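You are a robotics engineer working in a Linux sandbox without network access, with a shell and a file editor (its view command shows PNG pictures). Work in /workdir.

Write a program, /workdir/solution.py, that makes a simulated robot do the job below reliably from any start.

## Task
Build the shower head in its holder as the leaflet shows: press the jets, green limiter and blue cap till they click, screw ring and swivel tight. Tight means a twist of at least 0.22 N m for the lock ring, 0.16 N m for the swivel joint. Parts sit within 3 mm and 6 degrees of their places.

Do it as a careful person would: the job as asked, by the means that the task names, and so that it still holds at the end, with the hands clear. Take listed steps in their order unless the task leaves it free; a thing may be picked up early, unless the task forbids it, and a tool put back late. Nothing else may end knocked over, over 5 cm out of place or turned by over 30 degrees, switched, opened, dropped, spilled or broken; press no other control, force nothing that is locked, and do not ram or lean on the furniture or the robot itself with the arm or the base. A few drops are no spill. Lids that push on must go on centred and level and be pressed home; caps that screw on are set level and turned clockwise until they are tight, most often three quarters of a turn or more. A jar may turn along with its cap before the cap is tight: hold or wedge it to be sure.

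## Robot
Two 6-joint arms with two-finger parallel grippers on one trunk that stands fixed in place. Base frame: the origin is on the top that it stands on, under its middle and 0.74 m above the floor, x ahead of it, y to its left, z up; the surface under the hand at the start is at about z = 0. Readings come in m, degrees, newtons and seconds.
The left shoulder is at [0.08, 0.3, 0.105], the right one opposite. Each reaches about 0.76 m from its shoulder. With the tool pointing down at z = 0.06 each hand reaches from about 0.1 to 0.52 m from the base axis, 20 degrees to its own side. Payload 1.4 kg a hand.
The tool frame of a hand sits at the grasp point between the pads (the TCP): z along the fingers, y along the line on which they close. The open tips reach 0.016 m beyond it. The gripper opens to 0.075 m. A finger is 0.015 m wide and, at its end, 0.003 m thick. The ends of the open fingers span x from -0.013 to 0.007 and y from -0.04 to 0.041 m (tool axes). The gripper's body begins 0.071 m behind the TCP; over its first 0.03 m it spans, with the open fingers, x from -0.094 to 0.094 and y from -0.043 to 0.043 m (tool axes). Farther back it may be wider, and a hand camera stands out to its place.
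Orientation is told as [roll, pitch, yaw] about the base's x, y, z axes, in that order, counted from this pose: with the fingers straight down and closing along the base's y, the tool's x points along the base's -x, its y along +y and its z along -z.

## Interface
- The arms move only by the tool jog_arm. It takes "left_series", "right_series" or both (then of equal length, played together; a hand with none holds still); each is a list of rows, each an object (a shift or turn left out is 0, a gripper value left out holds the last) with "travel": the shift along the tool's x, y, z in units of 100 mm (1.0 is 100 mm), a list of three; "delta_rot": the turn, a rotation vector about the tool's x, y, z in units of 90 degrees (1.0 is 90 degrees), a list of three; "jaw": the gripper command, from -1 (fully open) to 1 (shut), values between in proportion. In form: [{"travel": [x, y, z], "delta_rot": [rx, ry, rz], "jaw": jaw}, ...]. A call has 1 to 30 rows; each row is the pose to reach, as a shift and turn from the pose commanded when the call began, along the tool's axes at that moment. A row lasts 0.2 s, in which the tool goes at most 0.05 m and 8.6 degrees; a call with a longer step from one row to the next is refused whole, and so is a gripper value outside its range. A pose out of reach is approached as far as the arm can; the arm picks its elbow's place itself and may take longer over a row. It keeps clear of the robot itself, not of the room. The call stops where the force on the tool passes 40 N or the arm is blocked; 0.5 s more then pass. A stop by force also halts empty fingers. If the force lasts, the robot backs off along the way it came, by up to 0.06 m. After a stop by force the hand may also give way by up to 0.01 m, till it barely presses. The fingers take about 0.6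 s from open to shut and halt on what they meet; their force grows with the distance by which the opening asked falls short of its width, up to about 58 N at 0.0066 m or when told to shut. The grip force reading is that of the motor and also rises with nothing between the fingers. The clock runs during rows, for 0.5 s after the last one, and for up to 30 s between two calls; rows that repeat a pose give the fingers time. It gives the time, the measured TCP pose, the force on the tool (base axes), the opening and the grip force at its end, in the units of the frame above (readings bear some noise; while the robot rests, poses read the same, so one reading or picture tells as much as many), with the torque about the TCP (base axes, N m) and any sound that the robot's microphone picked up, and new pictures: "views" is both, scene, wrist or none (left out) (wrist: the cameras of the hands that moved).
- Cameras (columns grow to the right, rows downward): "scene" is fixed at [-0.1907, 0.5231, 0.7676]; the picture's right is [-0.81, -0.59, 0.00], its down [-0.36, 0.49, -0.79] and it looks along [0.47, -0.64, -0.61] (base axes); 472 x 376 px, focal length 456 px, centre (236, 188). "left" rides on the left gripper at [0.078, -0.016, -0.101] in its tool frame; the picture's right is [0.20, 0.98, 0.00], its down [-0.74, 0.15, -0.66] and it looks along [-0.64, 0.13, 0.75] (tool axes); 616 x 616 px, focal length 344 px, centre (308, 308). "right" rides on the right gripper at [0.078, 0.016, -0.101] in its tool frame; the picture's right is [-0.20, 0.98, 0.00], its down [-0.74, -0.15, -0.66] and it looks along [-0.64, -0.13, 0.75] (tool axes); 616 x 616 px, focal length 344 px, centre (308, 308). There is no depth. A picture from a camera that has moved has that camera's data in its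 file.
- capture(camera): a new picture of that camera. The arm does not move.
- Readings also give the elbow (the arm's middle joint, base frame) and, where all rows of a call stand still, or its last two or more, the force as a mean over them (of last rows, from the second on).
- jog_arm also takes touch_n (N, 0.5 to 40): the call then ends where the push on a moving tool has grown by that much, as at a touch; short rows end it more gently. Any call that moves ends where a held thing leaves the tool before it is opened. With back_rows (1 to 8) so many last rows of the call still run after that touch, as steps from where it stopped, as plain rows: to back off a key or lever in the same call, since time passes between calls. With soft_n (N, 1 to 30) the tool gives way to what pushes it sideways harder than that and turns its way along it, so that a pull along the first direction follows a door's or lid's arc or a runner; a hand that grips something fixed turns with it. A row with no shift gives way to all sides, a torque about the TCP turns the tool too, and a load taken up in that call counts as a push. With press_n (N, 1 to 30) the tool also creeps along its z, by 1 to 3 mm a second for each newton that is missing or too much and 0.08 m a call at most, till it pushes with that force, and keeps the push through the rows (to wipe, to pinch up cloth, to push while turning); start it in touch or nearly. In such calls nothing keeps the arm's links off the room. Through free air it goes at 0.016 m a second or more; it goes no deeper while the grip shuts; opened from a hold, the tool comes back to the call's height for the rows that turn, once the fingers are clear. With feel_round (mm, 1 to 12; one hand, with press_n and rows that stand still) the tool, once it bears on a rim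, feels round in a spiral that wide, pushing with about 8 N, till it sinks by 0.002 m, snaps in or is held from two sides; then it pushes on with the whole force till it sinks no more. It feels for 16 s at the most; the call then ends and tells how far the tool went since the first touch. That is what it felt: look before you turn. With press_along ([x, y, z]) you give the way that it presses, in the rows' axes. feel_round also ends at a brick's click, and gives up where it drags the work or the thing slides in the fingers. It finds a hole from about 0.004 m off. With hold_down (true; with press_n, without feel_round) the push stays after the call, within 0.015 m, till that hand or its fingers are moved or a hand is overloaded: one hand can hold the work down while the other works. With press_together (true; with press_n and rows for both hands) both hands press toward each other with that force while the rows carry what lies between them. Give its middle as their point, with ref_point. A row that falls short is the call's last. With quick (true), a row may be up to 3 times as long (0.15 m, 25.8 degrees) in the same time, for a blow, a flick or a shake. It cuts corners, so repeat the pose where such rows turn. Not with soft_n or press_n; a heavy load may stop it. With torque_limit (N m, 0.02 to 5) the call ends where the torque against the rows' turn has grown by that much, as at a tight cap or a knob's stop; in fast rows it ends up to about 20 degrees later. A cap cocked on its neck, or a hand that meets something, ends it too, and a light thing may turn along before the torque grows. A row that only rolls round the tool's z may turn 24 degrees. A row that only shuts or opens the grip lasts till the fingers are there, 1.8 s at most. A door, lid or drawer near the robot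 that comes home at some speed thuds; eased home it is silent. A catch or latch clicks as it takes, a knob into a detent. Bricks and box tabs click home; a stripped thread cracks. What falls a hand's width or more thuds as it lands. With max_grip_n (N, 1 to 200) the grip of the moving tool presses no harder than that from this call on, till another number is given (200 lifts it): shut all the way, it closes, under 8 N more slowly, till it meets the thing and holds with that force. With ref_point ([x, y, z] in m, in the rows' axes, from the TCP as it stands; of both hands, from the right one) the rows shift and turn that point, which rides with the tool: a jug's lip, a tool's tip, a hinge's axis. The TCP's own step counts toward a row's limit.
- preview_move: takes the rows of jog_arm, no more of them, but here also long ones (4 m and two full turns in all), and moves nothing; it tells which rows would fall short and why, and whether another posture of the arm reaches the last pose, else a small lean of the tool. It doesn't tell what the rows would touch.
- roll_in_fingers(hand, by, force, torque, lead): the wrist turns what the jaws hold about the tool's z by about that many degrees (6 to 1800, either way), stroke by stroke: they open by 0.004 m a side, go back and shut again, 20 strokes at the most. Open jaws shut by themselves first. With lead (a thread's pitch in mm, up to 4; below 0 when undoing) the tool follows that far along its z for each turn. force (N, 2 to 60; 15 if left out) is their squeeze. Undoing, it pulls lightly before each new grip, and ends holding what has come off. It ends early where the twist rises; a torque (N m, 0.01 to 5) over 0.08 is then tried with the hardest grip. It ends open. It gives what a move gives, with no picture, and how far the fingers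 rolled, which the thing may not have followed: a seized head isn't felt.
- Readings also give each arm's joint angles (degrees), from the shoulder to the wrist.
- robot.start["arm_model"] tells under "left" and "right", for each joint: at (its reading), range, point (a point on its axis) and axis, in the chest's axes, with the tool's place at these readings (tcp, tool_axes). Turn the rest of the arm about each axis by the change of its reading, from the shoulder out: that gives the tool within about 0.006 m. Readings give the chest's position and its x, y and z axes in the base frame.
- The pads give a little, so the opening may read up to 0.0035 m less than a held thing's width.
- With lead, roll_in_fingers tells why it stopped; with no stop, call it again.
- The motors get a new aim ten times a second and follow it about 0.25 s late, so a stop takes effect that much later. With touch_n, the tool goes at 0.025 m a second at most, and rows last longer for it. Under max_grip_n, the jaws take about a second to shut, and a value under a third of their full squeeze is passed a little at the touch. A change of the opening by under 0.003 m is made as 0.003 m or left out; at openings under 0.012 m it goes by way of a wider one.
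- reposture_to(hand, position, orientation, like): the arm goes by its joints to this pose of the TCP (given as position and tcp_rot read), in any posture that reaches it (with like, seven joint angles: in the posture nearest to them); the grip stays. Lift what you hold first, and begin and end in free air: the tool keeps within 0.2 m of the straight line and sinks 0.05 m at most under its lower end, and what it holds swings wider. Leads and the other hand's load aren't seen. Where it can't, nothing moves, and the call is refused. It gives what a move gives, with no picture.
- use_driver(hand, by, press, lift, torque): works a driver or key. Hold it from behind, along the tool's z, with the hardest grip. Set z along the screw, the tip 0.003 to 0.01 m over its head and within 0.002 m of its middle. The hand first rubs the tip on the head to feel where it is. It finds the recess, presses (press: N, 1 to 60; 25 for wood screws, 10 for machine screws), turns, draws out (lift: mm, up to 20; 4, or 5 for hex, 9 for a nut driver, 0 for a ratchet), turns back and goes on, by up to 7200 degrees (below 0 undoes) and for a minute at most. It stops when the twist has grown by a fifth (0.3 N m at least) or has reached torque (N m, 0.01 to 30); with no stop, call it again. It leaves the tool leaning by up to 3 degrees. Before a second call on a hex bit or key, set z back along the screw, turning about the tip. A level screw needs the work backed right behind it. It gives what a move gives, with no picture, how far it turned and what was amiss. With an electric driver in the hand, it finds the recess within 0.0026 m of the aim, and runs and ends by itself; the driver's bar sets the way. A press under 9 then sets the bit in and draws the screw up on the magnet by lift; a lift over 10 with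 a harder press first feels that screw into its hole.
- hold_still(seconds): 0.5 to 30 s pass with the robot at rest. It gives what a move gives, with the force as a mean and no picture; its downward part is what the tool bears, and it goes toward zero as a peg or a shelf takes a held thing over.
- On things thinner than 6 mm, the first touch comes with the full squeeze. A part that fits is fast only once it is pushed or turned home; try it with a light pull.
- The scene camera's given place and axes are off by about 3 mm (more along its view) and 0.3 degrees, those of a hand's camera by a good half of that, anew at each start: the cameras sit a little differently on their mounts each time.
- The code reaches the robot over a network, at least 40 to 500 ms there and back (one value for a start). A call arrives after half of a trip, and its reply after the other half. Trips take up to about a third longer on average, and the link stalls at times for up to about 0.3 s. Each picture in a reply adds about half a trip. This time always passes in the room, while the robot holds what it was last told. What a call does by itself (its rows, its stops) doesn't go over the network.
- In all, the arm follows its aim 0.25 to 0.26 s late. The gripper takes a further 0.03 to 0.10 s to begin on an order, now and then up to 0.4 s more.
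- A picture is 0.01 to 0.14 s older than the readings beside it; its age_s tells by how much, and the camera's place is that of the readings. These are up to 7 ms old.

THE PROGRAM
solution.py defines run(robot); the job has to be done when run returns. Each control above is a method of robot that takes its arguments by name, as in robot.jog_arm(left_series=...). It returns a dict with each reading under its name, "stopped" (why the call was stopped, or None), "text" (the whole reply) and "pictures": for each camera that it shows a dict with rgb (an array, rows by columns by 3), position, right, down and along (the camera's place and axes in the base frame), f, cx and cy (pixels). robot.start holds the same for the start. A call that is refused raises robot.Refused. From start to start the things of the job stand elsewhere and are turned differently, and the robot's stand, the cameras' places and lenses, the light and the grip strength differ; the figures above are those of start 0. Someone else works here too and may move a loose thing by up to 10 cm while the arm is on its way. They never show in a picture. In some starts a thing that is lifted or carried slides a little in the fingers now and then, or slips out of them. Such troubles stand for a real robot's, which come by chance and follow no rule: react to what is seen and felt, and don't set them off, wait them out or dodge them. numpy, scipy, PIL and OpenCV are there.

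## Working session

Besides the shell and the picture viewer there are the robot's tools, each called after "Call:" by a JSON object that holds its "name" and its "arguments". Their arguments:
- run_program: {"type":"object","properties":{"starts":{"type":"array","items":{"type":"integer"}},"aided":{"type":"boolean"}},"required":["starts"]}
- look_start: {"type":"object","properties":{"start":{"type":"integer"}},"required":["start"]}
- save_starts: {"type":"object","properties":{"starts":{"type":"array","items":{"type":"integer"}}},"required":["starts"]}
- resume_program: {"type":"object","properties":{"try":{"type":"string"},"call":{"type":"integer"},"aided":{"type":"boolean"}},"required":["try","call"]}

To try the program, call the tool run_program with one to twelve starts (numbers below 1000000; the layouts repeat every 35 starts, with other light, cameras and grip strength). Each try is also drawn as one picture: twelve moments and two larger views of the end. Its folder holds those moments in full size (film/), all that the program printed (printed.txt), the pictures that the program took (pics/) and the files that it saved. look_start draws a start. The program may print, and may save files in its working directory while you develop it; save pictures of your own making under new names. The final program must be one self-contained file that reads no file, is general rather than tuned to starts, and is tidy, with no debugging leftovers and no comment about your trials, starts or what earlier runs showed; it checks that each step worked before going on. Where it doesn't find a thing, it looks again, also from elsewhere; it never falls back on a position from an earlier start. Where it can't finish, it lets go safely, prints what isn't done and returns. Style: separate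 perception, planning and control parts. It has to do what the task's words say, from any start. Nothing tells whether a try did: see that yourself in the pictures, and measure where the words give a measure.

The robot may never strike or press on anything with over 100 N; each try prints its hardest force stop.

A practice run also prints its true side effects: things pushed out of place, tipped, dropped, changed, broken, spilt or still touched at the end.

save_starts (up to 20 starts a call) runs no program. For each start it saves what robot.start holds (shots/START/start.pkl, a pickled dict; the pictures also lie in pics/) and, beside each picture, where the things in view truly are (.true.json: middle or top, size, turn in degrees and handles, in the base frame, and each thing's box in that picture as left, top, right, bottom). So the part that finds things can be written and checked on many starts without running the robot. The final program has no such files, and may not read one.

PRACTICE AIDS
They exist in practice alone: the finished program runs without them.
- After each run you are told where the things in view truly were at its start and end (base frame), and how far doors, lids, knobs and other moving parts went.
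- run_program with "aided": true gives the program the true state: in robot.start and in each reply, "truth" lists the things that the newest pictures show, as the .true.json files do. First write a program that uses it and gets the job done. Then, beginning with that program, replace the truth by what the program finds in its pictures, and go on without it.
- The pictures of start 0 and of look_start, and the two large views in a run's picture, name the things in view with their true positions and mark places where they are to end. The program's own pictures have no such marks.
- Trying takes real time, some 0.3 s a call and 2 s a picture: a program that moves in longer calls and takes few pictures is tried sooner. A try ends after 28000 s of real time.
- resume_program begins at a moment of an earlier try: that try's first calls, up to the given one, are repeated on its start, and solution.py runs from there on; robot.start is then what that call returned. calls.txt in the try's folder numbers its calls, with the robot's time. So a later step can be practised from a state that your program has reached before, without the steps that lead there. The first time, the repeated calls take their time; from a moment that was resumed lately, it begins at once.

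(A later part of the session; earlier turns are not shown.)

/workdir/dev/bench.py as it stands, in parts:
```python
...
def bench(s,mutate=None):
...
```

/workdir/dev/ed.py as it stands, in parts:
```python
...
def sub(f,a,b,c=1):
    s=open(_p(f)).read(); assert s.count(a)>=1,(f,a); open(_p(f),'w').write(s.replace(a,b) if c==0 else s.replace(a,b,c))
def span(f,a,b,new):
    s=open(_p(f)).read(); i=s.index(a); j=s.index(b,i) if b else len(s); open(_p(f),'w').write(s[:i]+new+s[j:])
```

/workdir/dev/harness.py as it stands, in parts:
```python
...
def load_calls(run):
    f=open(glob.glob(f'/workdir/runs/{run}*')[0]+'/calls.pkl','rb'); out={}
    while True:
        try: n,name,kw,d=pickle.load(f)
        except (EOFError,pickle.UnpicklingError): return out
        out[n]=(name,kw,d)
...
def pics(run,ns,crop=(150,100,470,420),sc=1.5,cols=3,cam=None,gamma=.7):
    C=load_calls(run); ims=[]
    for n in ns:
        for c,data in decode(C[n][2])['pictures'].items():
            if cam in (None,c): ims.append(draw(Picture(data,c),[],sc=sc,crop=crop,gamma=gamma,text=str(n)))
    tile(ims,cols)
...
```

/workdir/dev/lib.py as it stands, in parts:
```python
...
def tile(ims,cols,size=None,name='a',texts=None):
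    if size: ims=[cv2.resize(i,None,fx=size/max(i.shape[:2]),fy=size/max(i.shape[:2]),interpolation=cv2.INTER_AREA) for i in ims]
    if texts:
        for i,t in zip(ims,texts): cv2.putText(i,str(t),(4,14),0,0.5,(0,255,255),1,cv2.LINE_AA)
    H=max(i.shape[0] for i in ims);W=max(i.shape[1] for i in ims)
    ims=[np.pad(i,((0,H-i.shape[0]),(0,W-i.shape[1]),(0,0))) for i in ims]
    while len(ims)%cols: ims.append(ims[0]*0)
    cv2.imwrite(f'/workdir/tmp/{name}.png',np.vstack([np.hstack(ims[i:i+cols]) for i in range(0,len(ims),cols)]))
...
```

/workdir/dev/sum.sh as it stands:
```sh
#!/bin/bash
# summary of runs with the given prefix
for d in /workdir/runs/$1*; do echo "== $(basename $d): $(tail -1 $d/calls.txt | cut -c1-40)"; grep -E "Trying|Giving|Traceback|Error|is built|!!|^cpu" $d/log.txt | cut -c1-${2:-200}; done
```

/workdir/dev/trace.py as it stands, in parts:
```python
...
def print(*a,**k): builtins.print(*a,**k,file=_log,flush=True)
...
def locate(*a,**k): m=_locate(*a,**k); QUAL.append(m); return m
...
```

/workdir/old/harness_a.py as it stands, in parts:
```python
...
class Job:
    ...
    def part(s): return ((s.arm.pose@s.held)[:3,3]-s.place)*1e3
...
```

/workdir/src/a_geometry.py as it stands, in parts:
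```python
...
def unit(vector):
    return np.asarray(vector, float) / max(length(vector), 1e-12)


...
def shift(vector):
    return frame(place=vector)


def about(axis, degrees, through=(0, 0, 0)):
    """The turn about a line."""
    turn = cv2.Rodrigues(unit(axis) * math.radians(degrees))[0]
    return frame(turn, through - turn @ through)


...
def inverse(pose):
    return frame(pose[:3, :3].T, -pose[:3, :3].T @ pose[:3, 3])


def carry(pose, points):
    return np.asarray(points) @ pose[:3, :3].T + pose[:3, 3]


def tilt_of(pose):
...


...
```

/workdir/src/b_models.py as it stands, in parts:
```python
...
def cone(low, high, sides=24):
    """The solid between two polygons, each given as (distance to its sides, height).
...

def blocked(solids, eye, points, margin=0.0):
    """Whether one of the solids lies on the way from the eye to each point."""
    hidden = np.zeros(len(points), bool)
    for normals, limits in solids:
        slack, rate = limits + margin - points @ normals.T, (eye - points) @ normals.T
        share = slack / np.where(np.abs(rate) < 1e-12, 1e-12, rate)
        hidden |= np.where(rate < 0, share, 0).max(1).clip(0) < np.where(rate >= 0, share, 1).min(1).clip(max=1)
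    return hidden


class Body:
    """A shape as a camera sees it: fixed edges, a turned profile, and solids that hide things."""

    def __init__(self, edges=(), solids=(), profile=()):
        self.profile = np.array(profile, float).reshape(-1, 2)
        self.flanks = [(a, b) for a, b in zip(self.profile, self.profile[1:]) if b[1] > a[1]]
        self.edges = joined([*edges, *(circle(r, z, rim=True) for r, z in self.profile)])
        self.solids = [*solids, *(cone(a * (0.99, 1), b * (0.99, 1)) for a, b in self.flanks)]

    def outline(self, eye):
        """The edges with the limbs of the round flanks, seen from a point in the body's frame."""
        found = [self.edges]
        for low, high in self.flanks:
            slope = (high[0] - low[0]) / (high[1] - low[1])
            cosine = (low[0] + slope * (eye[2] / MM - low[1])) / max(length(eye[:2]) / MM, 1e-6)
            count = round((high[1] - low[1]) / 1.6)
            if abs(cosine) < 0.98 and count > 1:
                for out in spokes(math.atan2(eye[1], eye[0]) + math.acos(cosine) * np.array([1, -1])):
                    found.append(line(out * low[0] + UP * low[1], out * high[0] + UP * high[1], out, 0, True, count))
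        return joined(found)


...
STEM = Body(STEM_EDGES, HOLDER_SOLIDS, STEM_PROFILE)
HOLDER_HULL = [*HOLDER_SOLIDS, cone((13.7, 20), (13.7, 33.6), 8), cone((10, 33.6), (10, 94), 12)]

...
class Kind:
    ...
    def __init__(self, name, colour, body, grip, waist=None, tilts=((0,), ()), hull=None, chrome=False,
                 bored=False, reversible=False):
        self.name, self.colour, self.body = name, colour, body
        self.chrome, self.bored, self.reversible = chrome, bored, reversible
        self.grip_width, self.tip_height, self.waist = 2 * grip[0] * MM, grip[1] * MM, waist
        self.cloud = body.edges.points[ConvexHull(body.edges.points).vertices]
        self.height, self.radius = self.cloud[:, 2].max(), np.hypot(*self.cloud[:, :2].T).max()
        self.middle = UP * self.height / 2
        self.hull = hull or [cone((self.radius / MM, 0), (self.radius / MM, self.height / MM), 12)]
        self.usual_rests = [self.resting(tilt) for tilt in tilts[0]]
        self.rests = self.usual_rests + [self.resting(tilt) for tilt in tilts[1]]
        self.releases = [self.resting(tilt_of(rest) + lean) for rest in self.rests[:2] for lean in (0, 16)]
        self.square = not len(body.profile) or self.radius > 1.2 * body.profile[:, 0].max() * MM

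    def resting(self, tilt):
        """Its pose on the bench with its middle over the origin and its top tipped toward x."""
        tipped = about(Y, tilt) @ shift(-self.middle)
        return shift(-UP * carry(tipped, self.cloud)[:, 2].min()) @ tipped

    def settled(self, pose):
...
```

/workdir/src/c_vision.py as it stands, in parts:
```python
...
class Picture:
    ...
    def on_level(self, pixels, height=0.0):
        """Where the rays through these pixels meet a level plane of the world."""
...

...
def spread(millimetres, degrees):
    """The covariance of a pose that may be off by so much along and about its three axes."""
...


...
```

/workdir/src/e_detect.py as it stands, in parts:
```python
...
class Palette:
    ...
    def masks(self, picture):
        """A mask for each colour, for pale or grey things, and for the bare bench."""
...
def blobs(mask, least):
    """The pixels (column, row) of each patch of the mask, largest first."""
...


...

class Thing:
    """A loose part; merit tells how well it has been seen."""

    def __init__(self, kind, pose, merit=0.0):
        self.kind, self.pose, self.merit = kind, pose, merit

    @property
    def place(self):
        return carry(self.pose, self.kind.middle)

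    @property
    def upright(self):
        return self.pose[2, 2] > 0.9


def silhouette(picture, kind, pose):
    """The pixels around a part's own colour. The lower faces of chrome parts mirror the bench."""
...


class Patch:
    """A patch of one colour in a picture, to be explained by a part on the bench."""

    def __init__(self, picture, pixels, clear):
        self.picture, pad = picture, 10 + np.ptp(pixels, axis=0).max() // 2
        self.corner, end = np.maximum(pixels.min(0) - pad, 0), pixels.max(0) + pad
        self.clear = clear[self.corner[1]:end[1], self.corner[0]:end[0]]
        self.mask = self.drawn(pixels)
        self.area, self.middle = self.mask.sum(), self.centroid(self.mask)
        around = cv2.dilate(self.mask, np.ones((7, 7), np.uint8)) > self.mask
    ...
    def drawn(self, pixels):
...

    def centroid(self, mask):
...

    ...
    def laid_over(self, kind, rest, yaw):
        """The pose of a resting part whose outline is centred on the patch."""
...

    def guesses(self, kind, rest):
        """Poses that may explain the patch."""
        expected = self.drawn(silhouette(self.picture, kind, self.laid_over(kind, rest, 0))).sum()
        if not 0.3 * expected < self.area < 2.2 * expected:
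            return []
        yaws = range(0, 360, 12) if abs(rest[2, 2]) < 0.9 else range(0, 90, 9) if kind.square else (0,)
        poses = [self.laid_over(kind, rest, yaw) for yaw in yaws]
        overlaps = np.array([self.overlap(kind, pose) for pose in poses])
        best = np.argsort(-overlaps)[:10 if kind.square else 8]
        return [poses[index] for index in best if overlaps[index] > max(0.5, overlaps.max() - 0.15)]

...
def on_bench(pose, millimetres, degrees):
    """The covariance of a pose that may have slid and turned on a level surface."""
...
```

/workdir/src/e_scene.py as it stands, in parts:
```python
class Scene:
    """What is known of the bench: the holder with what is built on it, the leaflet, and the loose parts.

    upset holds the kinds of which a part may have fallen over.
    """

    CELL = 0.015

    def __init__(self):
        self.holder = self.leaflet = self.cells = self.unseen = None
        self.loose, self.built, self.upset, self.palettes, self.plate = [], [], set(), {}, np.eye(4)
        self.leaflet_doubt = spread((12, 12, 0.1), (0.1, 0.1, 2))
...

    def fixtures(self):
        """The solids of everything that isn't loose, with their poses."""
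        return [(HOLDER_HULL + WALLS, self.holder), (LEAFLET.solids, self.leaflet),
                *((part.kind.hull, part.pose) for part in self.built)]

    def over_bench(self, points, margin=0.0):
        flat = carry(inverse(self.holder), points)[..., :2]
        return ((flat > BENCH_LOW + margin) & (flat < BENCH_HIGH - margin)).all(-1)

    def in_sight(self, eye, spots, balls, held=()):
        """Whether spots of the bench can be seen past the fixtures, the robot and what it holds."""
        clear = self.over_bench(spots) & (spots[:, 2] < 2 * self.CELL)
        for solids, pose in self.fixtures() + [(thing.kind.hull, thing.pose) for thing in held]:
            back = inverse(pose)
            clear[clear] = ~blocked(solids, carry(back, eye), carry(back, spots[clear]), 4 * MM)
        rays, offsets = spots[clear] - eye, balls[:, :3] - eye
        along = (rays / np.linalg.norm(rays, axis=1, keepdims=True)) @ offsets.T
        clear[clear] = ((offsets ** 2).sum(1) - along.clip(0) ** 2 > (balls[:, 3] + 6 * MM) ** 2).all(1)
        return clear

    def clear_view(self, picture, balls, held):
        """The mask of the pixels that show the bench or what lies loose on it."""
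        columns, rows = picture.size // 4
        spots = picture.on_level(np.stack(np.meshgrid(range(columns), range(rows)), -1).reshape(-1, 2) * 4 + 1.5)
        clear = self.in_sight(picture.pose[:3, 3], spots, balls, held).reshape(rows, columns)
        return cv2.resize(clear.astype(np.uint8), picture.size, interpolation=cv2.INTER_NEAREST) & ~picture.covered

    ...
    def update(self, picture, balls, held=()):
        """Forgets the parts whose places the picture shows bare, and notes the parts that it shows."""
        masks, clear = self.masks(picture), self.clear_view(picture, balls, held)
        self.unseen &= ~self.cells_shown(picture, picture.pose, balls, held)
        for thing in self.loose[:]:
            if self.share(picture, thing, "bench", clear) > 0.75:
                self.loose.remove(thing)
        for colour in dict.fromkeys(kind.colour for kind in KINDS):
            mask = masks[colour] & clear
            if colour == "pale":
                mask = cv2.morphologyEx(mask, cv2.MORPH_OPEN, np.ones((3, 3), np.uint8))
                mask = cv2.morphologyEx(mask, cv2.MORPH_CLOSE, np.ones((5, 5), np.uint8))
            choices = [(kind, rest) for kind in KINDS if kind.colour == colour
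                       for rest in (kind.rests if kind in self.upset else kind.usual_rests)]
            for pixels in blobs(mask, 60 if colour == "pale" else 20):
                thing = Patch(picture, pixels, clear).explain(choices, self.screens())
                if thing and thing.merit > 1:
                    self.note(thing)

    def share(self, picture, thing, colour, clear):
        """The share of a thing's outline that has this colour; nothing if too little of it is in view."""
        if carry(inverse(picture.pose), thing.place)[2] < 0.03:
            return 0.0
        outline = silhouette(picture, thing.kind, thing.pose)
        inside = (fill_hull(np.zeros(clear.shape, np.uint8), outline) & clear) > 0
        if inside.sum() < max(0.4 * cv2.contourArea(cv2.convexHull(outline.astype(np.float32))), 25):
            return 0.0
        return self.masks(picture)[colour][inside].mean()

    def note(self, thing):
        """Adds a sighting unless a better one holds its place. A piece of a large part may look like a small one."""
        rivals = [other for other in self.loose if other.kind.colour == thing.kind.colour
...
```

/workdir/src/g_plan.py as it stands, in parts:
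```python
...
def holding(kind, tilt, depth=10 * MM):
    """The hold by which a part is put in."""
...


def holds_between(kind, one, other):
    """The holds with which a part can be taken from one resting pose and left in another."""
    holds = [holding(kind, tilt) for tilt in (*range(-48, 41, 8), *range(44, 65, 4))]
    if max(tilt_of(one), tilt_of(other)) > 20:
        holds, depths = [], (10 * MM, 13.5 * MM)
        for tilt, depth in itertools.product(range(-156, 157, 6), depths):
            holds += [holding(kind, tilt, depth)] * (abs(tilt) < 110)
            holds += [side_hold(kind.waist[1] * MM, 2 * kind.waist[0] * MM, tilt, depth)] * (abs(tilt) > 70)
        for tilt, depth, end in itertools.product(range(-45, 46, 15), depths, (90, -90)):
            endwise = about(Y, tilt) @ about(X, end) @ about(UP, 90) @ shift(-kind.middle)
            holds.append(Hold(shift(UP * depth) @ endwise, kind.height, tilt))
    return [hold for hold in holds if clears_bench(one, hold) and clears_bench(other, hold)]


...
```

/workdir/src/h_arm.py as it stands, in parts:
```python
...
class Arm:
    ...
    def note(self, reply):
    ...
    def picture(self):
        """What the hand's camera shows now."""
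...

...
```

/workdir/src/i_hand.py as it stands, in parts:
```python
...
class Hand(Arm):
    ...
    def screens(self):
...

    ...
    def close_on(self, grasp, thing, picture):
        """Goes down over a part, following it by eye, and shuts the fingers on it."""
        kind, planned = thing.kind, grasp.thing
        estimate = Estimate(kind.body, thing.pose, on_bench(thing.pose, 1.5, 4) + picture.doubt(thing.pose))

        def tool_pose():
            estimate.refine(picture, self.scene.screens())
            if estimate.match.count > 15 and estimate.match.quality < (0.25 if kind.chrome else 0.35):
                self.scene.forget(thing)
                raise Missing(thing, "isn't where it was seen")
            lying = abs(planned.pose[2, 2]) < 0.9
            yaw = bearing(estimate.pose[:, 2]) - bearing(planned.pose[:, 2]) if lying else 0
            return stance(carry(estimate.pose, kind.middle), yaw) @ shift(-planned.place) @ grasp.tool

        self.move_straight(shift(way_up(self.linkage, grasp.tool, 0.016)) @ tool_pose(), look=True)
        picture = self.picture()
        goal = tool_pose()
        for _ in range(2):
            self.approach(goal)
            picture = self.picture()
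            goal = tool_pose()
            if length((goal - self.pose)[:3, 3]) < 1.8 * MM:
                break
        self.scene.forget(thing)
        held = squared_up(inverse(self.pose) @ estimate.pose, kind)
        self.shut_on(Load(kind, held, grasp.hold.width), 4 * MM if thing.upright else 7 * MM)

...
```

```bash
cd /workdir; dev/sum.sh 047; cp -r src old/v10; grep -vE "sight_mark|  load" runs/047_start11/log.txt | cut -c1-190 | head -150
```

```text
== 047_start11: 832 1831.1 s jog_arm
The shower head is built.
cpu 121
== 047_start46: 862 1690.3 s jog_arm
The shower head is built.
cpu 115
== 047_start69: 668 1605.1 s jog_arm
The shower head is built.
cpu 115
== 047_start8: 426 1019.1 s jog_arm
The shower head is built.
cpu 74
#7 settle holder (557 2) 89.9 leaflet (278 -88 0)
#13 get_bearings right views 5 off (-0.0 -0.4 -0.4 1.1 -0.7 0.9) loose 8 [4s]
#19 get_bearings left views 5 off (0.1 0.0 0.2 3.6 0.4 -0.5) loose 10 [4s]
#20 search True jet(-106 141 9)36 jet(-6 -134 10)14 spr(147 202 7)47 loc(-125 -176 6)18 fil(-214 167 11)12 cap(-38 198 8)43 she(65 -227 24)49 swi(122 27 16)33 jet(-125 89 10)26 lim(1 119 8)2
#20 plan jet (-106 141 9) tilt0 0 by left tilt 30 w 22 ease 39.2 direct [3s]
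#26 close_on (10.5 0.0 28.5) ax(-28.5 -0.0) q0.80/88 w 0.0204
#29 line_up yaw -9 stroke 0 ease 22.6
#31 enter (1.4 -1.4 -5.6)
#36 push True F [-2.7, 0.3, 17.1] (-0.1 -0.8 -6.3)
#40 in_place jet True fast True h -0.0 q0.78/54 T(42 33 23)/0
#40 plan jet (-204 295 10) tilt0 0 by right tilt 30 w 22 ease 41.7 direct [3s]
#47 close_on (10.2 -0.0 28.2) ax(-28.3 0.0) q0.86/88 w 0.0204
#50 line_up yaw 9 stroke 0 ease 21.0
#52 enter (0.7 0.5 -4.7)
#57 push True F [-2.9, -2.6, 15.4] (-2.0 0.4 -5.1)
#61 in_place jet True fast True h 0.2 q0.78/54 T(-27 33 23)/0
#61 plan jet (-126 89 9) tilt0 0 by right tilt 24 w 22 ease 25.5 relay to 0
#68 close_on (8.0 0.0 28.8) ax(-23.5 -0.0) q0.84/84 w 0.0205
#74 put_down (-140 230 0) now jet(-141 232 10)46/0 T(-136 232 10)/0
#74 plan jet (-141 232 10) tilt0 0 by right tilt 45 w 22 ease 28.0 direct
#80 close_on (15.0 0.0 25.5) ax(-40.1 -0.0) q0.88/89 w 0.0204
#83 line_up yaw 19 stroke 0 ease 16.5
#87 enter (2.0 1.1 -2.6) (0.6 0.9 -3.0) (1.0 0.9 -4.0)
#93 push True F [-6.7, -4.1, 20.3] (1.6 0.8 -5.6)
#97 in_place jet True fast True h 0.6 q0.74/52 T(-26 -36 23)/0
#97 haul jet (-6 -134 10) by left lean 45 ease 7 way (-64 -118 10)
#105 drag jet(-57 -115 10)49/0 T(-49 -115 10)/0 T(-26 -36 23)/0
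#105 plan jet (-57 -115 10) tilt0 0 by right tilt 48 w 22 ease 17.7 relay to 0
#114 close_on (13.7 0.0 24.4) ax(-42.2 -0.0) q0.84/62 w 0.0204
#120 put_down (40 350 0) now jet(43 350 11)51/0 T(47 349 10)/0
#120 plan jet (43 350 11) tilt0 0 by left tilt 45 w 22 ease 24.0 direct
#126 close_on (15.2 0.0 25.0) ax(-40.3 -0.0) q0.84/87 w 0.0204
#129 line_up yaw -19 stroke 0 ease 17.8
#131 enter (1.3 -1.6 -4.8)
#136 push True F [-5.9, 2.8, 18.2] (0.8 -1.2 -7.5)
#140 in_place jet True fast True h 0.0 q0.71/64 T(42 -36 23)/0
#140 plan spreader (152 201 7) tilt0 0 by left tilt 0 w 32 ease 24.3 relay to 0 [4s]
#147 close_on (-0.8 -0.0 21.8) ax(0.1 0.0) q0.62/186 w 0.0295
#154 put_down (130 260 0) now spr(130 261 6)81/0 T(137 260 7)/0
#154 plan spreader (130 261 6) tilt0 0 by left tilt 38 w 32 ease 23.4 direct
#159 close_on (8.3 0.0 21.0) ax(-35.2 -0.0) q0.61/191 w 0.0307
#162 line_up yaw 1 stroke 0 ease 12.4
#164 enter (-0.4 0.0 -10.9)
#169 in_place spreader True fast True h 0.8 q0.66/139 T(8 -2 41)/0
#169 haul shell (65 -227 24) by left lean 70 ease 16 way (110 -149 24)
#180 drag she(110 -150 24)26/0 T(117 -154 24)/0
#180 plan shell (110 -150 24) tilt0 0 by left tilt 52 w 38 ease 18.7 direct
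#186 close_on (34.8 -0.0 38.9) ax(-45.2 0.0) q0.66/264 w 0.0343
#189 line_up yaw 31 stroke 0 ease 18.0
#191 enter (-2.5 -0.0 -9.1)
#197 in_place shell True fast True h 0.3 q0.81/190 T(9 -1 44)/0
#197 haul lock ring (-127 -176 5) by right lean 60 ease 34 way (-166 -31 5) [4s]
#211 drag loc(-169 -30 4)49/0 T(-159 -32 6)/0
#211 plan lock ring (-169 -30 4) tilt0 0 by right tilt 40 w 36 ease 22.0 relay to 0
#218 close_on (8.3 -0.0 19.5) ax(-37.1 0.0) q0.73/108 w 0.0323
#224 put_down (-320 200 0) now loc(-322 197 7)58/0 T(-312 197 6)/0
#224 plan lock ring (-322 197 7) tilt0 0 by right tilt 45 w 36 ease 26.7 direct
#233 close_on (9.3 -0.0 18.0) ax(-40.4 0.0) q0.75/104 w 0.0323
#236 line_up yaw 19 stroke 40 ease 16.1
#239 enter (0.3 -0.2 -3.1) (-0.2 -0.4 -6.7)
#241   turn 40 False (0.0 -1.1 3.3) w 0.0323 T (0.09)
#245 in_place lock ring True fast False h 4.9 q0.90/81 T(8 -1 79)/0
#252 come_down tilt 45 stroke 40 q0.87/76 mark (0.3 -0.3 -0.7)
#254   turn 40 False (0.3 -0.3 3.9) w 0.0323 T (0.04)
#264   turn 40 False (1.1 -0.4 2.6) w 0.0323 T (0.08)
#272   turn 40 False (0.3 -0.7 1.9) w 0.0324 T (0.05)
#283   turn 40 False (-0.9 -1.0 2.4) w 0.0323 T (0.08)
#290   turn 40 False (0.3 -0.7 2.8) w 0.0323 T (0.05)
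#297   turn 40 False (-0.7 -0.7 2.3) w 0.0323 T (0.04)
#306   turn 40 False (0.7 0.0 2.4) w 0.0323 T (0.07)
#313   turn 40 False (-1.1 -0.3 1.1) w 0.0324 T (0.07)
#324   turn 40 False (0.4 -0.2 2.2) w 0.0323 T (0.05)
#332   turn 40 False (0.5 -0.8 2.2) w 0.0323 T (0.03)
#339   turn 40 False (-0.8 -0.6 0.8) w 0.0323 T (0.08)
#348   turn 40 False (-0.6 -0.5 2.1) w 0.0323 T (0.05)
#356   turn 40 False (-0.2 -0.4 -0.4) w 0.0324 T (0.11)
#366   turn 40 False (-0.8 -0.5 -0.2) w 0.0324 T (0.09)
#375   turn 40 False (0.2 -0.1 0.1) w 0.0323 T (0.08)
#382   turn 40 False (-1.5 -0.8 0.5) w 0.0323 T (0.06)
#389   turn 40 False (-1.5 -0.8 -1.4) w 0.0324 T (0.06)
#399   turn 40 False (-1.2 -0.7 -0.5) w 0.0323 T (0.08)
#407   turn 40 False (0.2 -0.3 -2.1) w 0.0324 T (0.06)
#418   turn 40 False (1.3 -0.2 -1.5) w 0.0323 T (0.08)
#431   turn 40 False (0.5 -0.5 -1.8) w 0.0323 T (0.06)
#439   turn 40 False (0.5 -0.4 -1.0) w 0.0324 T (0.09)
#451   turn 40 False (-0.4 -0.7 -1.5) w 0.0323 T (0.09)
#467   turn 14 True (0.5 0.0 -0.6) w 0.0323 T (-0.02 0.14 0.33 0.43 0.47)
#471 in_place lock ring True fast True h -0.3 q0.90/42 T(8 -1 74)/0
#471 plan limiter (1 120 8) tilt0 0 by left tilt 24 w 17 ease 24.5 relay to 0 [4s]
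#481 close_on (6.7 0.0 26.5) ax(-23.2 -0.0) q0.76/69 w 0.0159
#487 put_down (160 230 0) now lim(160 227 7)34/0 T(167 227 8)/0
#487 plan limiter (160 227 7) tilt0 0 by left tilt 38 w 17 ease 34.9 direct
#494 close_on (11.1 0.0 23.2) ax(-35.4 -0.0) q0.83/68 w 0.0159
#497 line_up yaw 1 stroke 0 ease 19.9
#500 enter (2.2 -0.8 -1.5) (1.5 -1.0 -4.1)
#504 push True F [-6.7, 2.8, 13.6] (0.9 -0.2 -5.8)
#508 in_place limiter True fast True h 0.9 q0.89/53 T(8 -1 96)/0
#508 plan swivel (123 27 16) tilt0 92 by left tilt -72 w 30 ease 22.8 relay to 16
#522 close_on (-43.4 -0.0 28.1) ax(54.2 0.0) q0.61/179 w 0.0291
#528 put_down (154 234 4) now swi(153 232 27)22/0 T(160 229 27)/0
#528 plan swivel (153 232 27) tilt0 0 by left tilt 45 w 30 ease 31.5 direct
#534 close_on (34.6 -0.0 44.1) ax(-39.9 0.0) q0.51/216 w 0.0288
#537 line_up yaw 21 stroke 40 ease 22.2
#539 enter (-1.5 0.5 -12.7)
#542   turn 40 False (-1.3 -0.4 4.8) w 0.0288 T (0.05)
#546 in_place swivel True fast False h 6.2 q0.73/213 T(8 -1 116)/0
#554 come_down tilt 45 stroke 40 q0.64/212 mark (-0.4 0.6 -0.4)
#556   turn 40 False (0.1 0.2 5.4) w 0.0289 T (0.09)
#565   turn 40 False (-0.9 0.5 4.6) w 0.0291 T (0.09)
#572   turn 40 False (0.5 -0.4 5.1) w 0.0291 T (0.10)
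#580   turn 40 False (-0.5 -0.1 3.9) w 0.0291 T (0.04)
#587   turn 40 False (-0.0 -0.2 3.8) w 0.0289 T (0.11)
#594   turn 40 False (0.3 -0.2 3.0) w 0.0288 T (0.09)
#602   turn 40 False (0.1 0.1 3.1) w 0.0288 T (0.05)
#610   turn 40 False (0.2 -0.7 3.2) w 0.0288 T (0.07)
#619   turn 40 False (-0.4 0.6 3.1) w 0.0289 T (0.02)
#626   turn 40 False (-0.2 -0.3 2.2) w 0.029 T (0.05)
#636   turn 40 False (-0.3 -0.0 2.4) w 0.0291 T (0.10)
#643   turn 40 False (-0.1 -0.2 2.0) w 0.0291 T (0.11)
#651   turn 40 False (-0.5 0.3 2.7) w 0.0291 T (0.13)
#659   turn 40 False (0.1 -0.8 1.0) w 0.0289 T (0.03)
#668   turn 40 False (-0.2 -0.1 1.5) w 0.0287 T (0.03)
#675   turn 40 False (0.0 -0.5 0.2) w 0.0288 T (0.09)
#683   turn 40 False (-0.3 0.1 1.5) w 0.0288 T (0.07)
#690   turn 40 False (-0.1 -0.7 0.6) w 0.0289 T (0.08)
#699   turn 40 False (-0.5 0.0 0.8) w 0.029 T (0.06)
#708   turn 40 False (-0.1 0.0 0.1) w 0.0291 T (0.07)
#717   turn 40 False (-0.6 0.1 0.6) w 0.0293 T (0.08)
#725   turn 40 False (0.0 -0.6 -1.2) w 0.0291 T (0.05)
#732   turn 40 False (0.1 -0.6 0.8) w 0.0289 T (0.02)
#739   turn 40 False (0.3 -1.1 0.1) w 0.0287 T (0.03)
#746   turn 40 False (0.8 -1.2 -1.1) w 0.0288 T (0.07)
#763   turn 43 True (-0.5 0.7 -2.2) w 0.0288 T (-0.09 0.25 0.26 0.26 0.27 0.33 0.30 0.33 0.42)
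#767 in_place swivel True fast True h 0.7 q0.70/211 T(8 -1 111)/0
#767 plan filter (-214 166 11) tilt0 0 by right tilt 0 w 15 ease 25.8 relay to 0 [5s]
#774 close_on (0.5 0.0 29.6) ax(0.2 -0.0) q0.86/82 w 0.0139
#780 put_down (-260 200 0) now fil(-261 199 10)29/0 T(-253 199 11)/0
#780 plan filter (-261 199 10) tilt0 0 by right tilt 52 w 15 ease 28.0 direct
#787 close_on (15.9 0.0 23.7) ax(-45.0 -0.0) q0.80/72 w 0.0141
#790 line_up yaw -1 stroke 0 ease 20.6
#792 enter (2.3 1.4 -6.4)
#798 in_place filter True fast True h -0.5 q0.81/43 T(9 -2 137)/0
#798 plan cap (-42 199 8) tilt0 0 by right tilt 8 w 36 ease 23.8 relay to 0 [4s]
#807 close_on (3.1 0.0 22.7) ax(-7.8 -0.0) q0.90/92 w 0.0345
#813 put_down (-80 290 0) now cap(-83 288 8)66/0 T(-77 289 9)/0
#813 plan cap (-83 288 8) tilt0 0 by right tilt 52 w 36 ease 23.3 direct
#820 close_on (11.1 0.0 19.5) ax(-45.0 -0.0) q0.77/69 w 0.0349
#823 line_up yaw -1 stroke 0 ease 18.2
#825 enter (2.5 1.5 -4.1)
#827 push True F [-4.7, -3.0, 9.2] (1.0 0.8 -4.4)
```

```bash
cd /workdir; cat dev/harness.py; cat dev/probe_push.py | head -30; grep -nE "close_on|line_up|^#[0-9]+ plan" runs/047_start8/log.txt | cut -c1-100 | sed -n 10,20p
```

```text
exec(open('/workdir/dev/lib.py').read())
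def load_calls(run):
    f=open(glob.glob(f'/workdir/runs/{run}*')[0]+'/calls.pkl','rb'); out={}
    while True:
        try: n,name,kw,d=pickle.load(f)
        except (EOFError,pickle.UnpicklingError): return out
        out[n]=(name,kw,d)
def decode(d): return {**d,'pictures':{c:{**p,'rgb':cv2.imdecode(p['rgb'],1)} for c,p in d['pictures'].items()}}
def extra(r): return ' | '.join(l for l in r['text'].split('\n') if not l.startswith(('left_','right_','chest','clock','right joints allow','left joints allow','stops so far')))
KIND={'jet insert':JET,'water spreader':SPREADER,'back shell':SHELL,'lock ring':RING,'flow limiter':LIMITER,'swivel joint':SWIVEL,'grit filter':FILTER,'dust cap':CAP}
def all_truth(start):
    seen={}
    for f in glob.glob(f'/workdir/shots/{start}/pics/*.true.json'):
        for t in json.load(open(f))['things']: seen[(t['name'],tuple(t['centre'][:2]))]=t
    return list(seen.values())
def survey_data(run):
    d=pickle.load(open(glob.glob(f'/workdir/runs/{run}*')[0]+'/meta.pkl','rb')); C=load_calls(run); cal=Calibration(Linkage('right'),d['cal'][0]); cal.adopt(*d['cal'][1:]); d['pics']=[]; d['calibration']=cal; d['start']=decode(C[0][2])
    for tag,side,n,q,w,tr in d['meta']:
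        if side in C[n][2]['pictures']: p=HandPicture(decode(C[n][2])['pictures'][side],cal,q,w); p.tag,p.truth=tag,tr; d['pics'].append(p)
    return d
def pics(run,ns,crop=(150,100,470,420),sc=1.5,cols=3,cam=None,gamma=.7):
    C=load_calls(run); ims=[]
    for n in ns:
        for c,data in decode(C[n][2])['pictures'].items():
            if cam in (None,c): ims.append(draw(Picture(data,c),[],sc=sc,crop=crop,gamma=gamma,text=str(n)))
    tile(ims,cols)
def aims_of(C,side='right'):
    """joint aims of each row of each call, by chaining the rows"""
    L=Linkage(side); d=C[0][2]; cmd=pose_from_reading(d[side+'_position'],d[side+'_tcp_rot']); out={}
    for n in sorted(C):
        name,kw,d=C[n]
        if name=='reposture_to' and kw['hand']==side: cmd=pose_from_reading(kw['position'],kw['orientation'])
        if name=='jog_arm' and side+'_series' in kw:
            P=[cmd@twist(np.r_[np.array(r['travel'])/10,np.array(r['delta_rot'])*math.pi/2]) for r in kw[side+'_series']]
            out[n]=[L.solve(p) for p in P]; cmd=P[-1]
            if 'now the measured one' in d['text']: cmd=pose_from_reading(d[side+'_position'],d[side+'_tcp_rot'])
    return out
def reading(d,side='right'): return Linkage(side).solve(pose_from_reading(d[side+'_position'],d[side+'_tcp_rot']))
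class Stop(BaseException): pass
class Replay:
    class Refused(Exception): pass
    def __init__(s,run,last): s.C=load_calls(run); s.n=0; s.last=last; s.start=decode(s.C[0][2])
    def __getattr__(s,name):
        if name.startswith('__'): raise AttributeError(name)
        def call(**kw):
            if s.n+.5 in s.C and s.C[s.n+.5][0]==name: raise s.Refused(s.C.pop(s.n+.5)[2]['refused'])
            s.n+=1
            if s.n>s.last: raise Stop()
            assert s.C[s.n][0]==name,(s.n,name,s.C[s.n][0]); return decode(s.C[s.n][2])
        return call
def replay(run,last):
    """runs the program on the recorded replies till it asks for call last+1; gives the job and the stack's locals"""
    job=Job(Replay(run,last))
    try: job.build()
    except Stop as e:
        tb=e.__traceback__; frames={}
        while tb: frames[tb.tb_frame.f_code.co_name]=tb.tb_frame.f_locals; tb=tb.tb_next
        return job,frames
exec(open('/workdir/dev/harness.py').read())
def arm_at(robot,run,n,side):
    C=load_calls(run); a=Arm.__new__(Arm); a.robot,a.side,a.linkage=robot,side,Linkage(side); a.load=None; a.sounds=[]; a.adrift=False
    A=aims_of(C,side); m=max(k for k in A if k<=n); a.aim=A[m][-1]; a.opening=(1-C[m][1][side+'_series'][-1]['jaw'])*OPEN/2
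    a.calibration=Calibration(a.linkage,np.eye(4)); a.note(robot.start); return a
def show(a,tag):
    P=a.linkage.pose(a.reading); print(tag,(carry(P,TIPS)*1e3).round(1),a.reply[a.side+'_contact_force'],a.reply[a.side+'_torque'],round(a.reply['clock'],1),extra(a.reply)[:300],flush=True)
def run(robot):
    a=arm_at(robot,'044_start46',85,'right'); j=a.joints; point=carry(a.pose,TIPS)-UP*.013; show(a,'start')
    out=unit((point-a.linkage.root)*(1,1,0))
    for name,side,rows in (('plain',0,2),('lean .3',.3,2),('lean .5',.5,2)):
        for f in (9,12,13,14,15,16,17,18,19,20,22,24):
            ok=a.send([a.pushing(j,point,(out*side-UP)*f)]*rows)
            d=untwist(inverse(a.linkage.pose(a.reading))@a.linkage.pose(a.aim))
            show(a,f'{name} {f} {length(d[:3])*1e3:.0f}mm {np.degrees(length(d[3:])):.1f}deg {(a.aim-a.reading).round(1)}')
            if not ok: break
        a.send([j]*2)
38:#81 plan jet (-36 291 11) tilt0 0 by left tilt 10 w 22 ease 46.7 direct
39:#90 close_on (3.1 -0.0 29.4) ax(-9.7 0.0) q0.94/88 w 0.0203
44:#93 line_up yaw -28 stroke 0 ease 24.1
49:#103 plan spreader (-127 139 6) tilt0 0 by left tilt 10 w 32 ease 40.8 direct
50:#108 close_on (1.0 0.0 22.5) ax(-9.2 -0.0) q0.79/182 w 0.0304
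55:#111 line_up yaw 12 stroke 0 ease 16.8
59:#119 plan shell (-187 -55 24) tilt0 0 by left tilt 10 w 38 ease 43.5 direct
60:#124 close_on (7.6 -0.0 55.1) ax(-10.2 0.0) q0.74/247 w 0.0367
65:#127 line_up yaw 92 stroke 0 ease 17.6
69:#135 plan lock ring (121 62 6) tilt0 0 by left tilt 20 w 36 ease 41.7 direct
70:#140 close_on (3.2 -0.0 22.3) ax(-19.0 0.0) q0.91/126 w 0.0343
```

```bash
cd /workdir; cat dev/lib.py | head -30; python3 -c "
exec(open('/workdir/dev/harness.py').read())
C=load_calls('047_start8'); print([n for n in C if C[n][2]['pictures'] and n<160])
pics('047_start8',[10,100,118,134],crop=(60,40,560,480),sc=1,cols=2,gamma=1)"
```

```text
"""dev loader: executes the source files into one namespace"""
import glob,pickle,sys,os,time,json
for _f in sorted(glob.glob('/workdir/src/*.py')): exec(compile(open(_f).read(),_f,'exec'))
np.set_printoptions(suppress=True,linewidth=200,precision=2)
def draw(pic,items,sc=3,crop='auto',gamma=0.7,text=None,pad=12):
    im=cv2.resize((255*pic.rgb[:,:,::-1]**gamma).astype(np.uint8),None,fx=sc,fy=sc,interpolation=cv2.INTER_CUBIC); U=[]
    for it in items:
        t=Trace(pic,*it)
        if not t.count: continue
        off,cl=t.offsets(2); U.append(t.pixels)
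        for uv,o,c in zip(t.pixels,off,cl):
            cv2.circle(im,tuple(np.rint(((uv+.5)*sc-.5)*4).astype(int)),5,(0,255,0) if abs(o)<.7 and c>.3 else (0,0,255),-1,cv2.LINE_AA,2)
    if isinstance(crop,str) and U:
        u=np.vstack(U); lo=np.maximum(u.min(0)-pad,0)*sc; hi=(u.max(0)+pad)*sc; im=im[int(lo[1]):int(hi[1]),int(lo[0]):int(hi[0])]
    elif crop is not None and not isinstance(crop,str): im=im[int(crop[1]*sc):int(crop[3]*sc),int(crop[0]*sc):int(crop[2]*sc)]
    im=np.ascontiguousarray(im[::-1,::-1] if pic.size[0]==616 else im)
    if text: cv2.putText(im,text,(4,18),0,0.6,(0,255,255),2)
    return im
def tile(ims,cols,size=None,name='a',texts=None):
    if size: ims=[cv2.resize(i,None,fx=size/max(i.shape[:2]),fy=size/max(i.shape[:2]),interpolation=cv2.INTER_AREA) for i in ims]
    if texts:
        for i,t in zip(ims,texts): cv2.putText(i,str(t),(4,14),0,0.5,(0,255,255),1,cv2.LINE_AA)
    H=max(i.shape[0] for i in ims);W=max(i.shape[1] for i in ims)
    ims=[np.pad(i,((0,H-i.shape[0]),(0,W-i.shape[1]),(0,0))) for i in ims]
    while len(ims)%cols: ims.append(ims[0]*0)
    cv2.imwrite(f'/workdir/tmp/{name}.png',np.vstack([np.hstack(ims[i:i+cols]) for i in range(0,len(ims),cols)]))
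def bundle(make,dims,free,obs,rounds=4,reach=2.5,dsd=1.0):
    """obs: list of (picture, pose, prior, screens); dims in mm"""
    dims=dict(dims); poses=[o[1] for o in obs]
    for it in range(rounds):
[0, 7, 9, 10, 11, 12, 13, 15, 16, 17, 18, 19, 20, 21, 24, 26, 27, 28, 39, 40, 41, 44, 46, 47, 48, 60, 61, 62, 65, 67, 69, 70, 81, 82, 83, 89, 91, 92, 93, 103, 104, 105, 107, 109, 110, 111, 119, 120, 121, 123, 125, 126, 127, 135, 136, 137, 139, 141, 142, 143, 152, 153]
```

View /workdir/tmp/a.png

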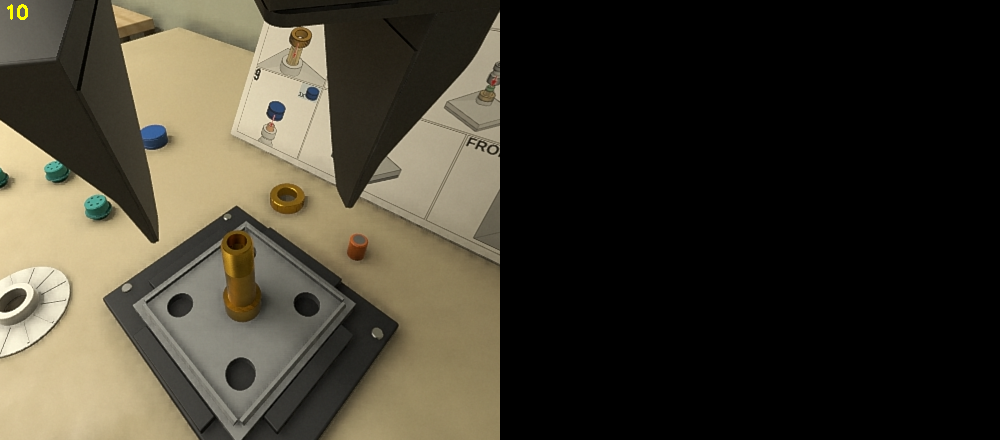

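```bash
cd /workdir; cat dev/ed.py; cat > tmp/e1.py <<'E'
exec(open('/workdir/dev/ed.py').read())
span('b_models','def blocked(solids','class Body:','''def crossings(solids, points, ways, margin=0.0):
    """For each solid, the shares of their ways at which the points enter it and leave it."""
    for normals, limits in solids:
        slack, rate = limits + margin - points @ normals.T, ways @ normals.T
        share = slack / np.where(np.abs(rate) < 1e-12, 1e-12, rate)
        yield np.where(rate < 0, share, -np.inf).max(1), np.where(rate >= 0, share, np.inf).min(1)


def blocked(solids, eye, points, margin=0.0):
    """Whether one of the solids lies on the way from the eye to each point."""
    hidden = np.zeros(len(points), bool)
    for enters, leaves in crossings(solids, points, eye - points, margin):
        hidden |= enters.clip(0) < leaves.clip(max=1)
    return hidden


''')
sub('b_models','HOLDER_HULL = [*HOLDER_SOLIDS, cone((13.7, 20), (13.7, 33.6), 8), cone((10, 33.6), (10, 94), 12)]',
 'STEM_HULL = [cone((13.7, 20), (13.7, 33.6), 8), cone((10, 33.6), (10, 94), 12)]')
span('e_detect','class Thing:','    @property\n    def place','''class Thing:
    """A part. merit tells how well it has been seen; a propped one doesn't rest on the bench alone."""

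    def __init__(self, kind, pose, merit=0.0, propped=False):
        self.kind, self.pose, self.merit, self.propped = kind, pose, merit, propped

    def doubt(self, millimetres, degrees):
        """The covariance of its pose if it may have slid and turned by so much."""
        if self.propped:
            return spread(1.5 * millimetres, degrees)
        turn = np.kron(np.eye(2), self.pose[:3, :3])
        return turn.T @ spread((millimetres, millimetres, 0.2), (0.3, 0.3, degrees)) @ turn

''')
s=open('/workdir/src/e_detect.py').read()
s=s[:s.index('    def guesses(self, kind, rest):')]+'''    def likeliest(self, kind, poses, count):
        overlaps = np.array([self.overlap(kind, pose) for pose in poses])
        return [poses[index] for index in np.argsort(-overlaps)[:count]
                if overlaps[index] > max(0.5, overlaps.max() - 0.15)]

    def resting(self, kind, rest):
        """Guesses at a part that has this rest on the bench."""
        expected = self.drawn(silhouette(self.picture, kind, self.laid_over(kind, rest, 0))).sum()
        if not 0.3 * expected < self.area < 2.2 * expected:
            return []
        yaws = range(0, 360, 12) if abs(rest[2, 2]) < 0.9 else range(0, 90, 9) if kind.square else (0,)
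        poses = [self.laid_over(kind, rest, yaw) for yaw in yaws]
        return [Thing(kind, pose) for pose in self.likeliest(kind, poses, 10 if kind.square else 8)]

    def propped(self, kind, way_out):
        """Guesses at a part that lies on a fixture or leans against one, turned any way.
        way_out tells how far a part has to go in a direction to be clear of the fixtures."""
        poses, eye = [], self.picture.pose[:3, 3]
        for rest in kind.attitudes:
            pose, pixel, height = rest, self.middle, carry(rest, kind.middle)[2]
            for _ in range(3):
                spot = self.picture.on_level(pixel, height)
                pose = shift(spot * (1, 1, 0)) @ rest
                pose = shift(unit(eye - spot) * way_out(kind, pose, unit(eye - spot))) @ pose
                mask = self.drawn(silhouette(self.picture, kind, pose))
                pixel = pixel + (self.middle - self.centroid(mask)) * mask.any()
            poses.append(pose)
        return [Thing(kind, pose, propped=True) for pose in self.likeliest(kind, poses, 30)]

    def explain(self, guesses, screens):
        """The Thing that fits the patch best, or None."""
        best, highest = None, 0.0
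        for guess in guesses:
            kind, doubt = guess.kind, guess.doubt(2, 7) + self.picture.doubt(guess.pose)
            match = locate(self.picture, kind.body, guess.pose, doubt, screens)
            pose = self.picture.pose @ match.pose
            overlap = self.overlap(kind, pose)
            score = overlap + 2 * match.quality - 0.15 * guess.propped
            if overlap > (0.6 if kind.chrome else 0.68) and match.quality > 0.3 and score > highest:
                merit = math.sqrt(self.area) * self.whole * overlap * match.quality
                best, highest = Thing(kind, pose, merit, guess.propped), score
        return best
'''
open('/workdir/src/e_detect.py','w').write(s)
sub('e_detect','to be explained by a part on the bench.','to be explained by a part.')
sub('b_models','''body.profile[:, 0].max() * MM

''','''body.profile[:, 0].max() * MM
        self.attitudes = [about(UP, yaw) @ self.resting(tilt, spin)
                          for tilt in range(0, 91 if reversible or not waist else 181, 15)
                          for yaw in np.linspace(0, 360, 2 + round(23 * math.sin(math.radians(tilt))))[1:]
                          for spin in (range(0, 90, 15) if self.square else (0,))]

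''')
sub('b_models','''    def resting(self, tilt):''','''    def resting(self, tilt, spin=0):''')
sub('b_models','''tipped = about(Y, tilt) @ shift(-self.middle)''','''tipped = about(Y, tilt) @ about(UP, spin) @ shift(-self.middle)''')
span('e_scene','    def fixtures(self):','    def over_bench','''    def fixtures(self, colour="pale"):
        """The solids of what isn't loose, with their poses: all, or those that may pass for a vivid colour."""
        built = [(part.kind.hull, part.pose) for part in self.built
                 if colour == "pale" or part.kind.colour in (colour, "brass")]
        return [(HOLDER_SOLIDS * (colour == "pale") + STEM_HULL + WALLS, self.holder),
                (LEAFLET.solids, self.leaflet), *built]

    def way_out(self, kind, pose, way):
        """How far a part has to go in a direction to be clear of the holder and of what is built on it."""
        work = [(HOLDER, HOLDER_SOLIDS + STEM_HULL, self.holder)]
        work += [(part.kind.body, part.kind.hull, part.pose) for part in self.built]
        spans, distance = [], 0.0
        for body, hull, at in work:
            within = inverse(at) @ pose
            spans += crossings(hull, carry(within, kind.body.edges.points), way @ at[:3, :3], -1.5 * MM)
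            spans += crossings(kind.hull, carry(inverse(within), body.edges.points), -way @ pose[:3, :3], -1.5 * MM)
        enters, leaves = np.hstack(spans)
        while (inside := (enters < distance) & (distance < leaves)).any():
            distance = leaves[inside].max()
        return distance

''')
sub('e_scene','''    def in_sight(self, eye, spots, balls, held=()):''','''    def in_sight(self, eye, spots, balls, held=(), colour="pale"):''')
sub('e_scene','''in self.fixtures() + [(thing''','''in self.fixtures(colour) + [(thing''')
sub('e_scene','''    def clear_view(self, picture, balls, held):
        """The mask of the pixels that show the bench or what lies loose on it."""''','''    def clear_view(self, picture, balls, held, colour="pale"):
        """The mask of the pixels in which a loose part of this colour would stand out."""''')
sub('e_scene','spots, balls, held).reshape(rows','spots, balls, held, colour).reshape(rows')
span('e_scene','        for colour in dict.fromkeys','    def share(','''        for colour in dict.fromkeys(kind.colour for kind in KINDS):
            kinds = [kind for kind in KINDS if kind.colour == colour]
            view = self.clear_view(picture, balls, held, colour) if self.upset.intersection(kinds) else clear
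            mask = masks[colour] & view
            if colour == "pale":
                mask = cv2.morphologyEx(mask, cv2.MORPH_OPEN, np.ones((3, 3), np.uint8))
                mask = cv2.morphologyEx(mask, cv2.MORPH_CLOSE, np.ones((5, 5), np.uint8))
            for pixels in blobs(mask, 60 if colour == "pale" else 20):
                patch = Patch(picture, pixels, view)
                thing = patch.explain([guess for kind in kinds for guess in self.guesses(patch, kind)], self.screens())
                if thing and thing.merit > 1:
                    self.note(thing)

    def guesses(self, patch, kind):
        """How a part may lie to show as this patch. One that may have fallen may lie on the holder, too."""
        if kind not in self.upset:
            return [guess for rest in kind.usual_rests for guess in patch.resting(kind, rest)]
        guesses = [guess for rest in kind.rests for guess in patch.resting(kind, rest)
                   if self.way_out(kind, guess.pose, UP) < 2 * MM]
        spots = patch.picture.on_level(np.tile(patch.middle, (3, 1)), np.array([[0.01], [0.04], [0.07]]))
        near = (np.abs(carry(inverse(self.holder), spots)[:, :2]) < np.add((0.08, 0.095), kind.radius)).all(1).any()
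        return guesses + (patch.propped(kind, self.way_out) if near and patch.area > 150 else [])

''')
sub('e_scene','upset holds the kinds of which a part may have fallen over.','upset holds the kinds of which a part may have fallen.')
sub('i_hand','on_bench(thing.pose, 1.5, 4)','thing.doubt(1.5, 4)')
sub('g_plan','    if max(tilt_of(one), tilt_of(other)) > 20:','    if kind.waist and max(tilt_of(one), tilt_of(other)) > 20:')
sub('g_plan','''    holds = [holding(kind, tilt) for tilt in (*range(-48, 41, 8), *range(44, 65, 4))]''','''    holds = [holding(kind, tilt) for tilt in (*range(-48, 41, 8), *range(44, 65, 4))]''')
E
python3 tmp/e1.py; grep -n "on_bench\|HOLDER_HULL" -r src dev | cut -c1-150; python3 --version
```

```text
def _p(f): return f'/workdir/src/{f}.py' if '/' not in f else f
def sub(f,a,b,c=1):
    s=open(_p(f)).read(); assert s.count(a)>=1,(f,a); open(_p(f),'w').write(s.replace(a,b) if c==0 else s.replace(a,b,c))
def span(f,a,b,new):
    s=open(_p(f)).read(); i=s.index(a); j=s.index(b,i) if b else len(s); open(_p(f),'w').write(s[:i]+new+s[j:])
dev/rest_test.py:11:            m=locate(p,kind.body,g,on_bench(g,2,7)+p.doubt(g),S.screens()); R.append((pa.overlap(kind,p.pose@m.pose),m.quality,m.c
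Python 3.13.15
```

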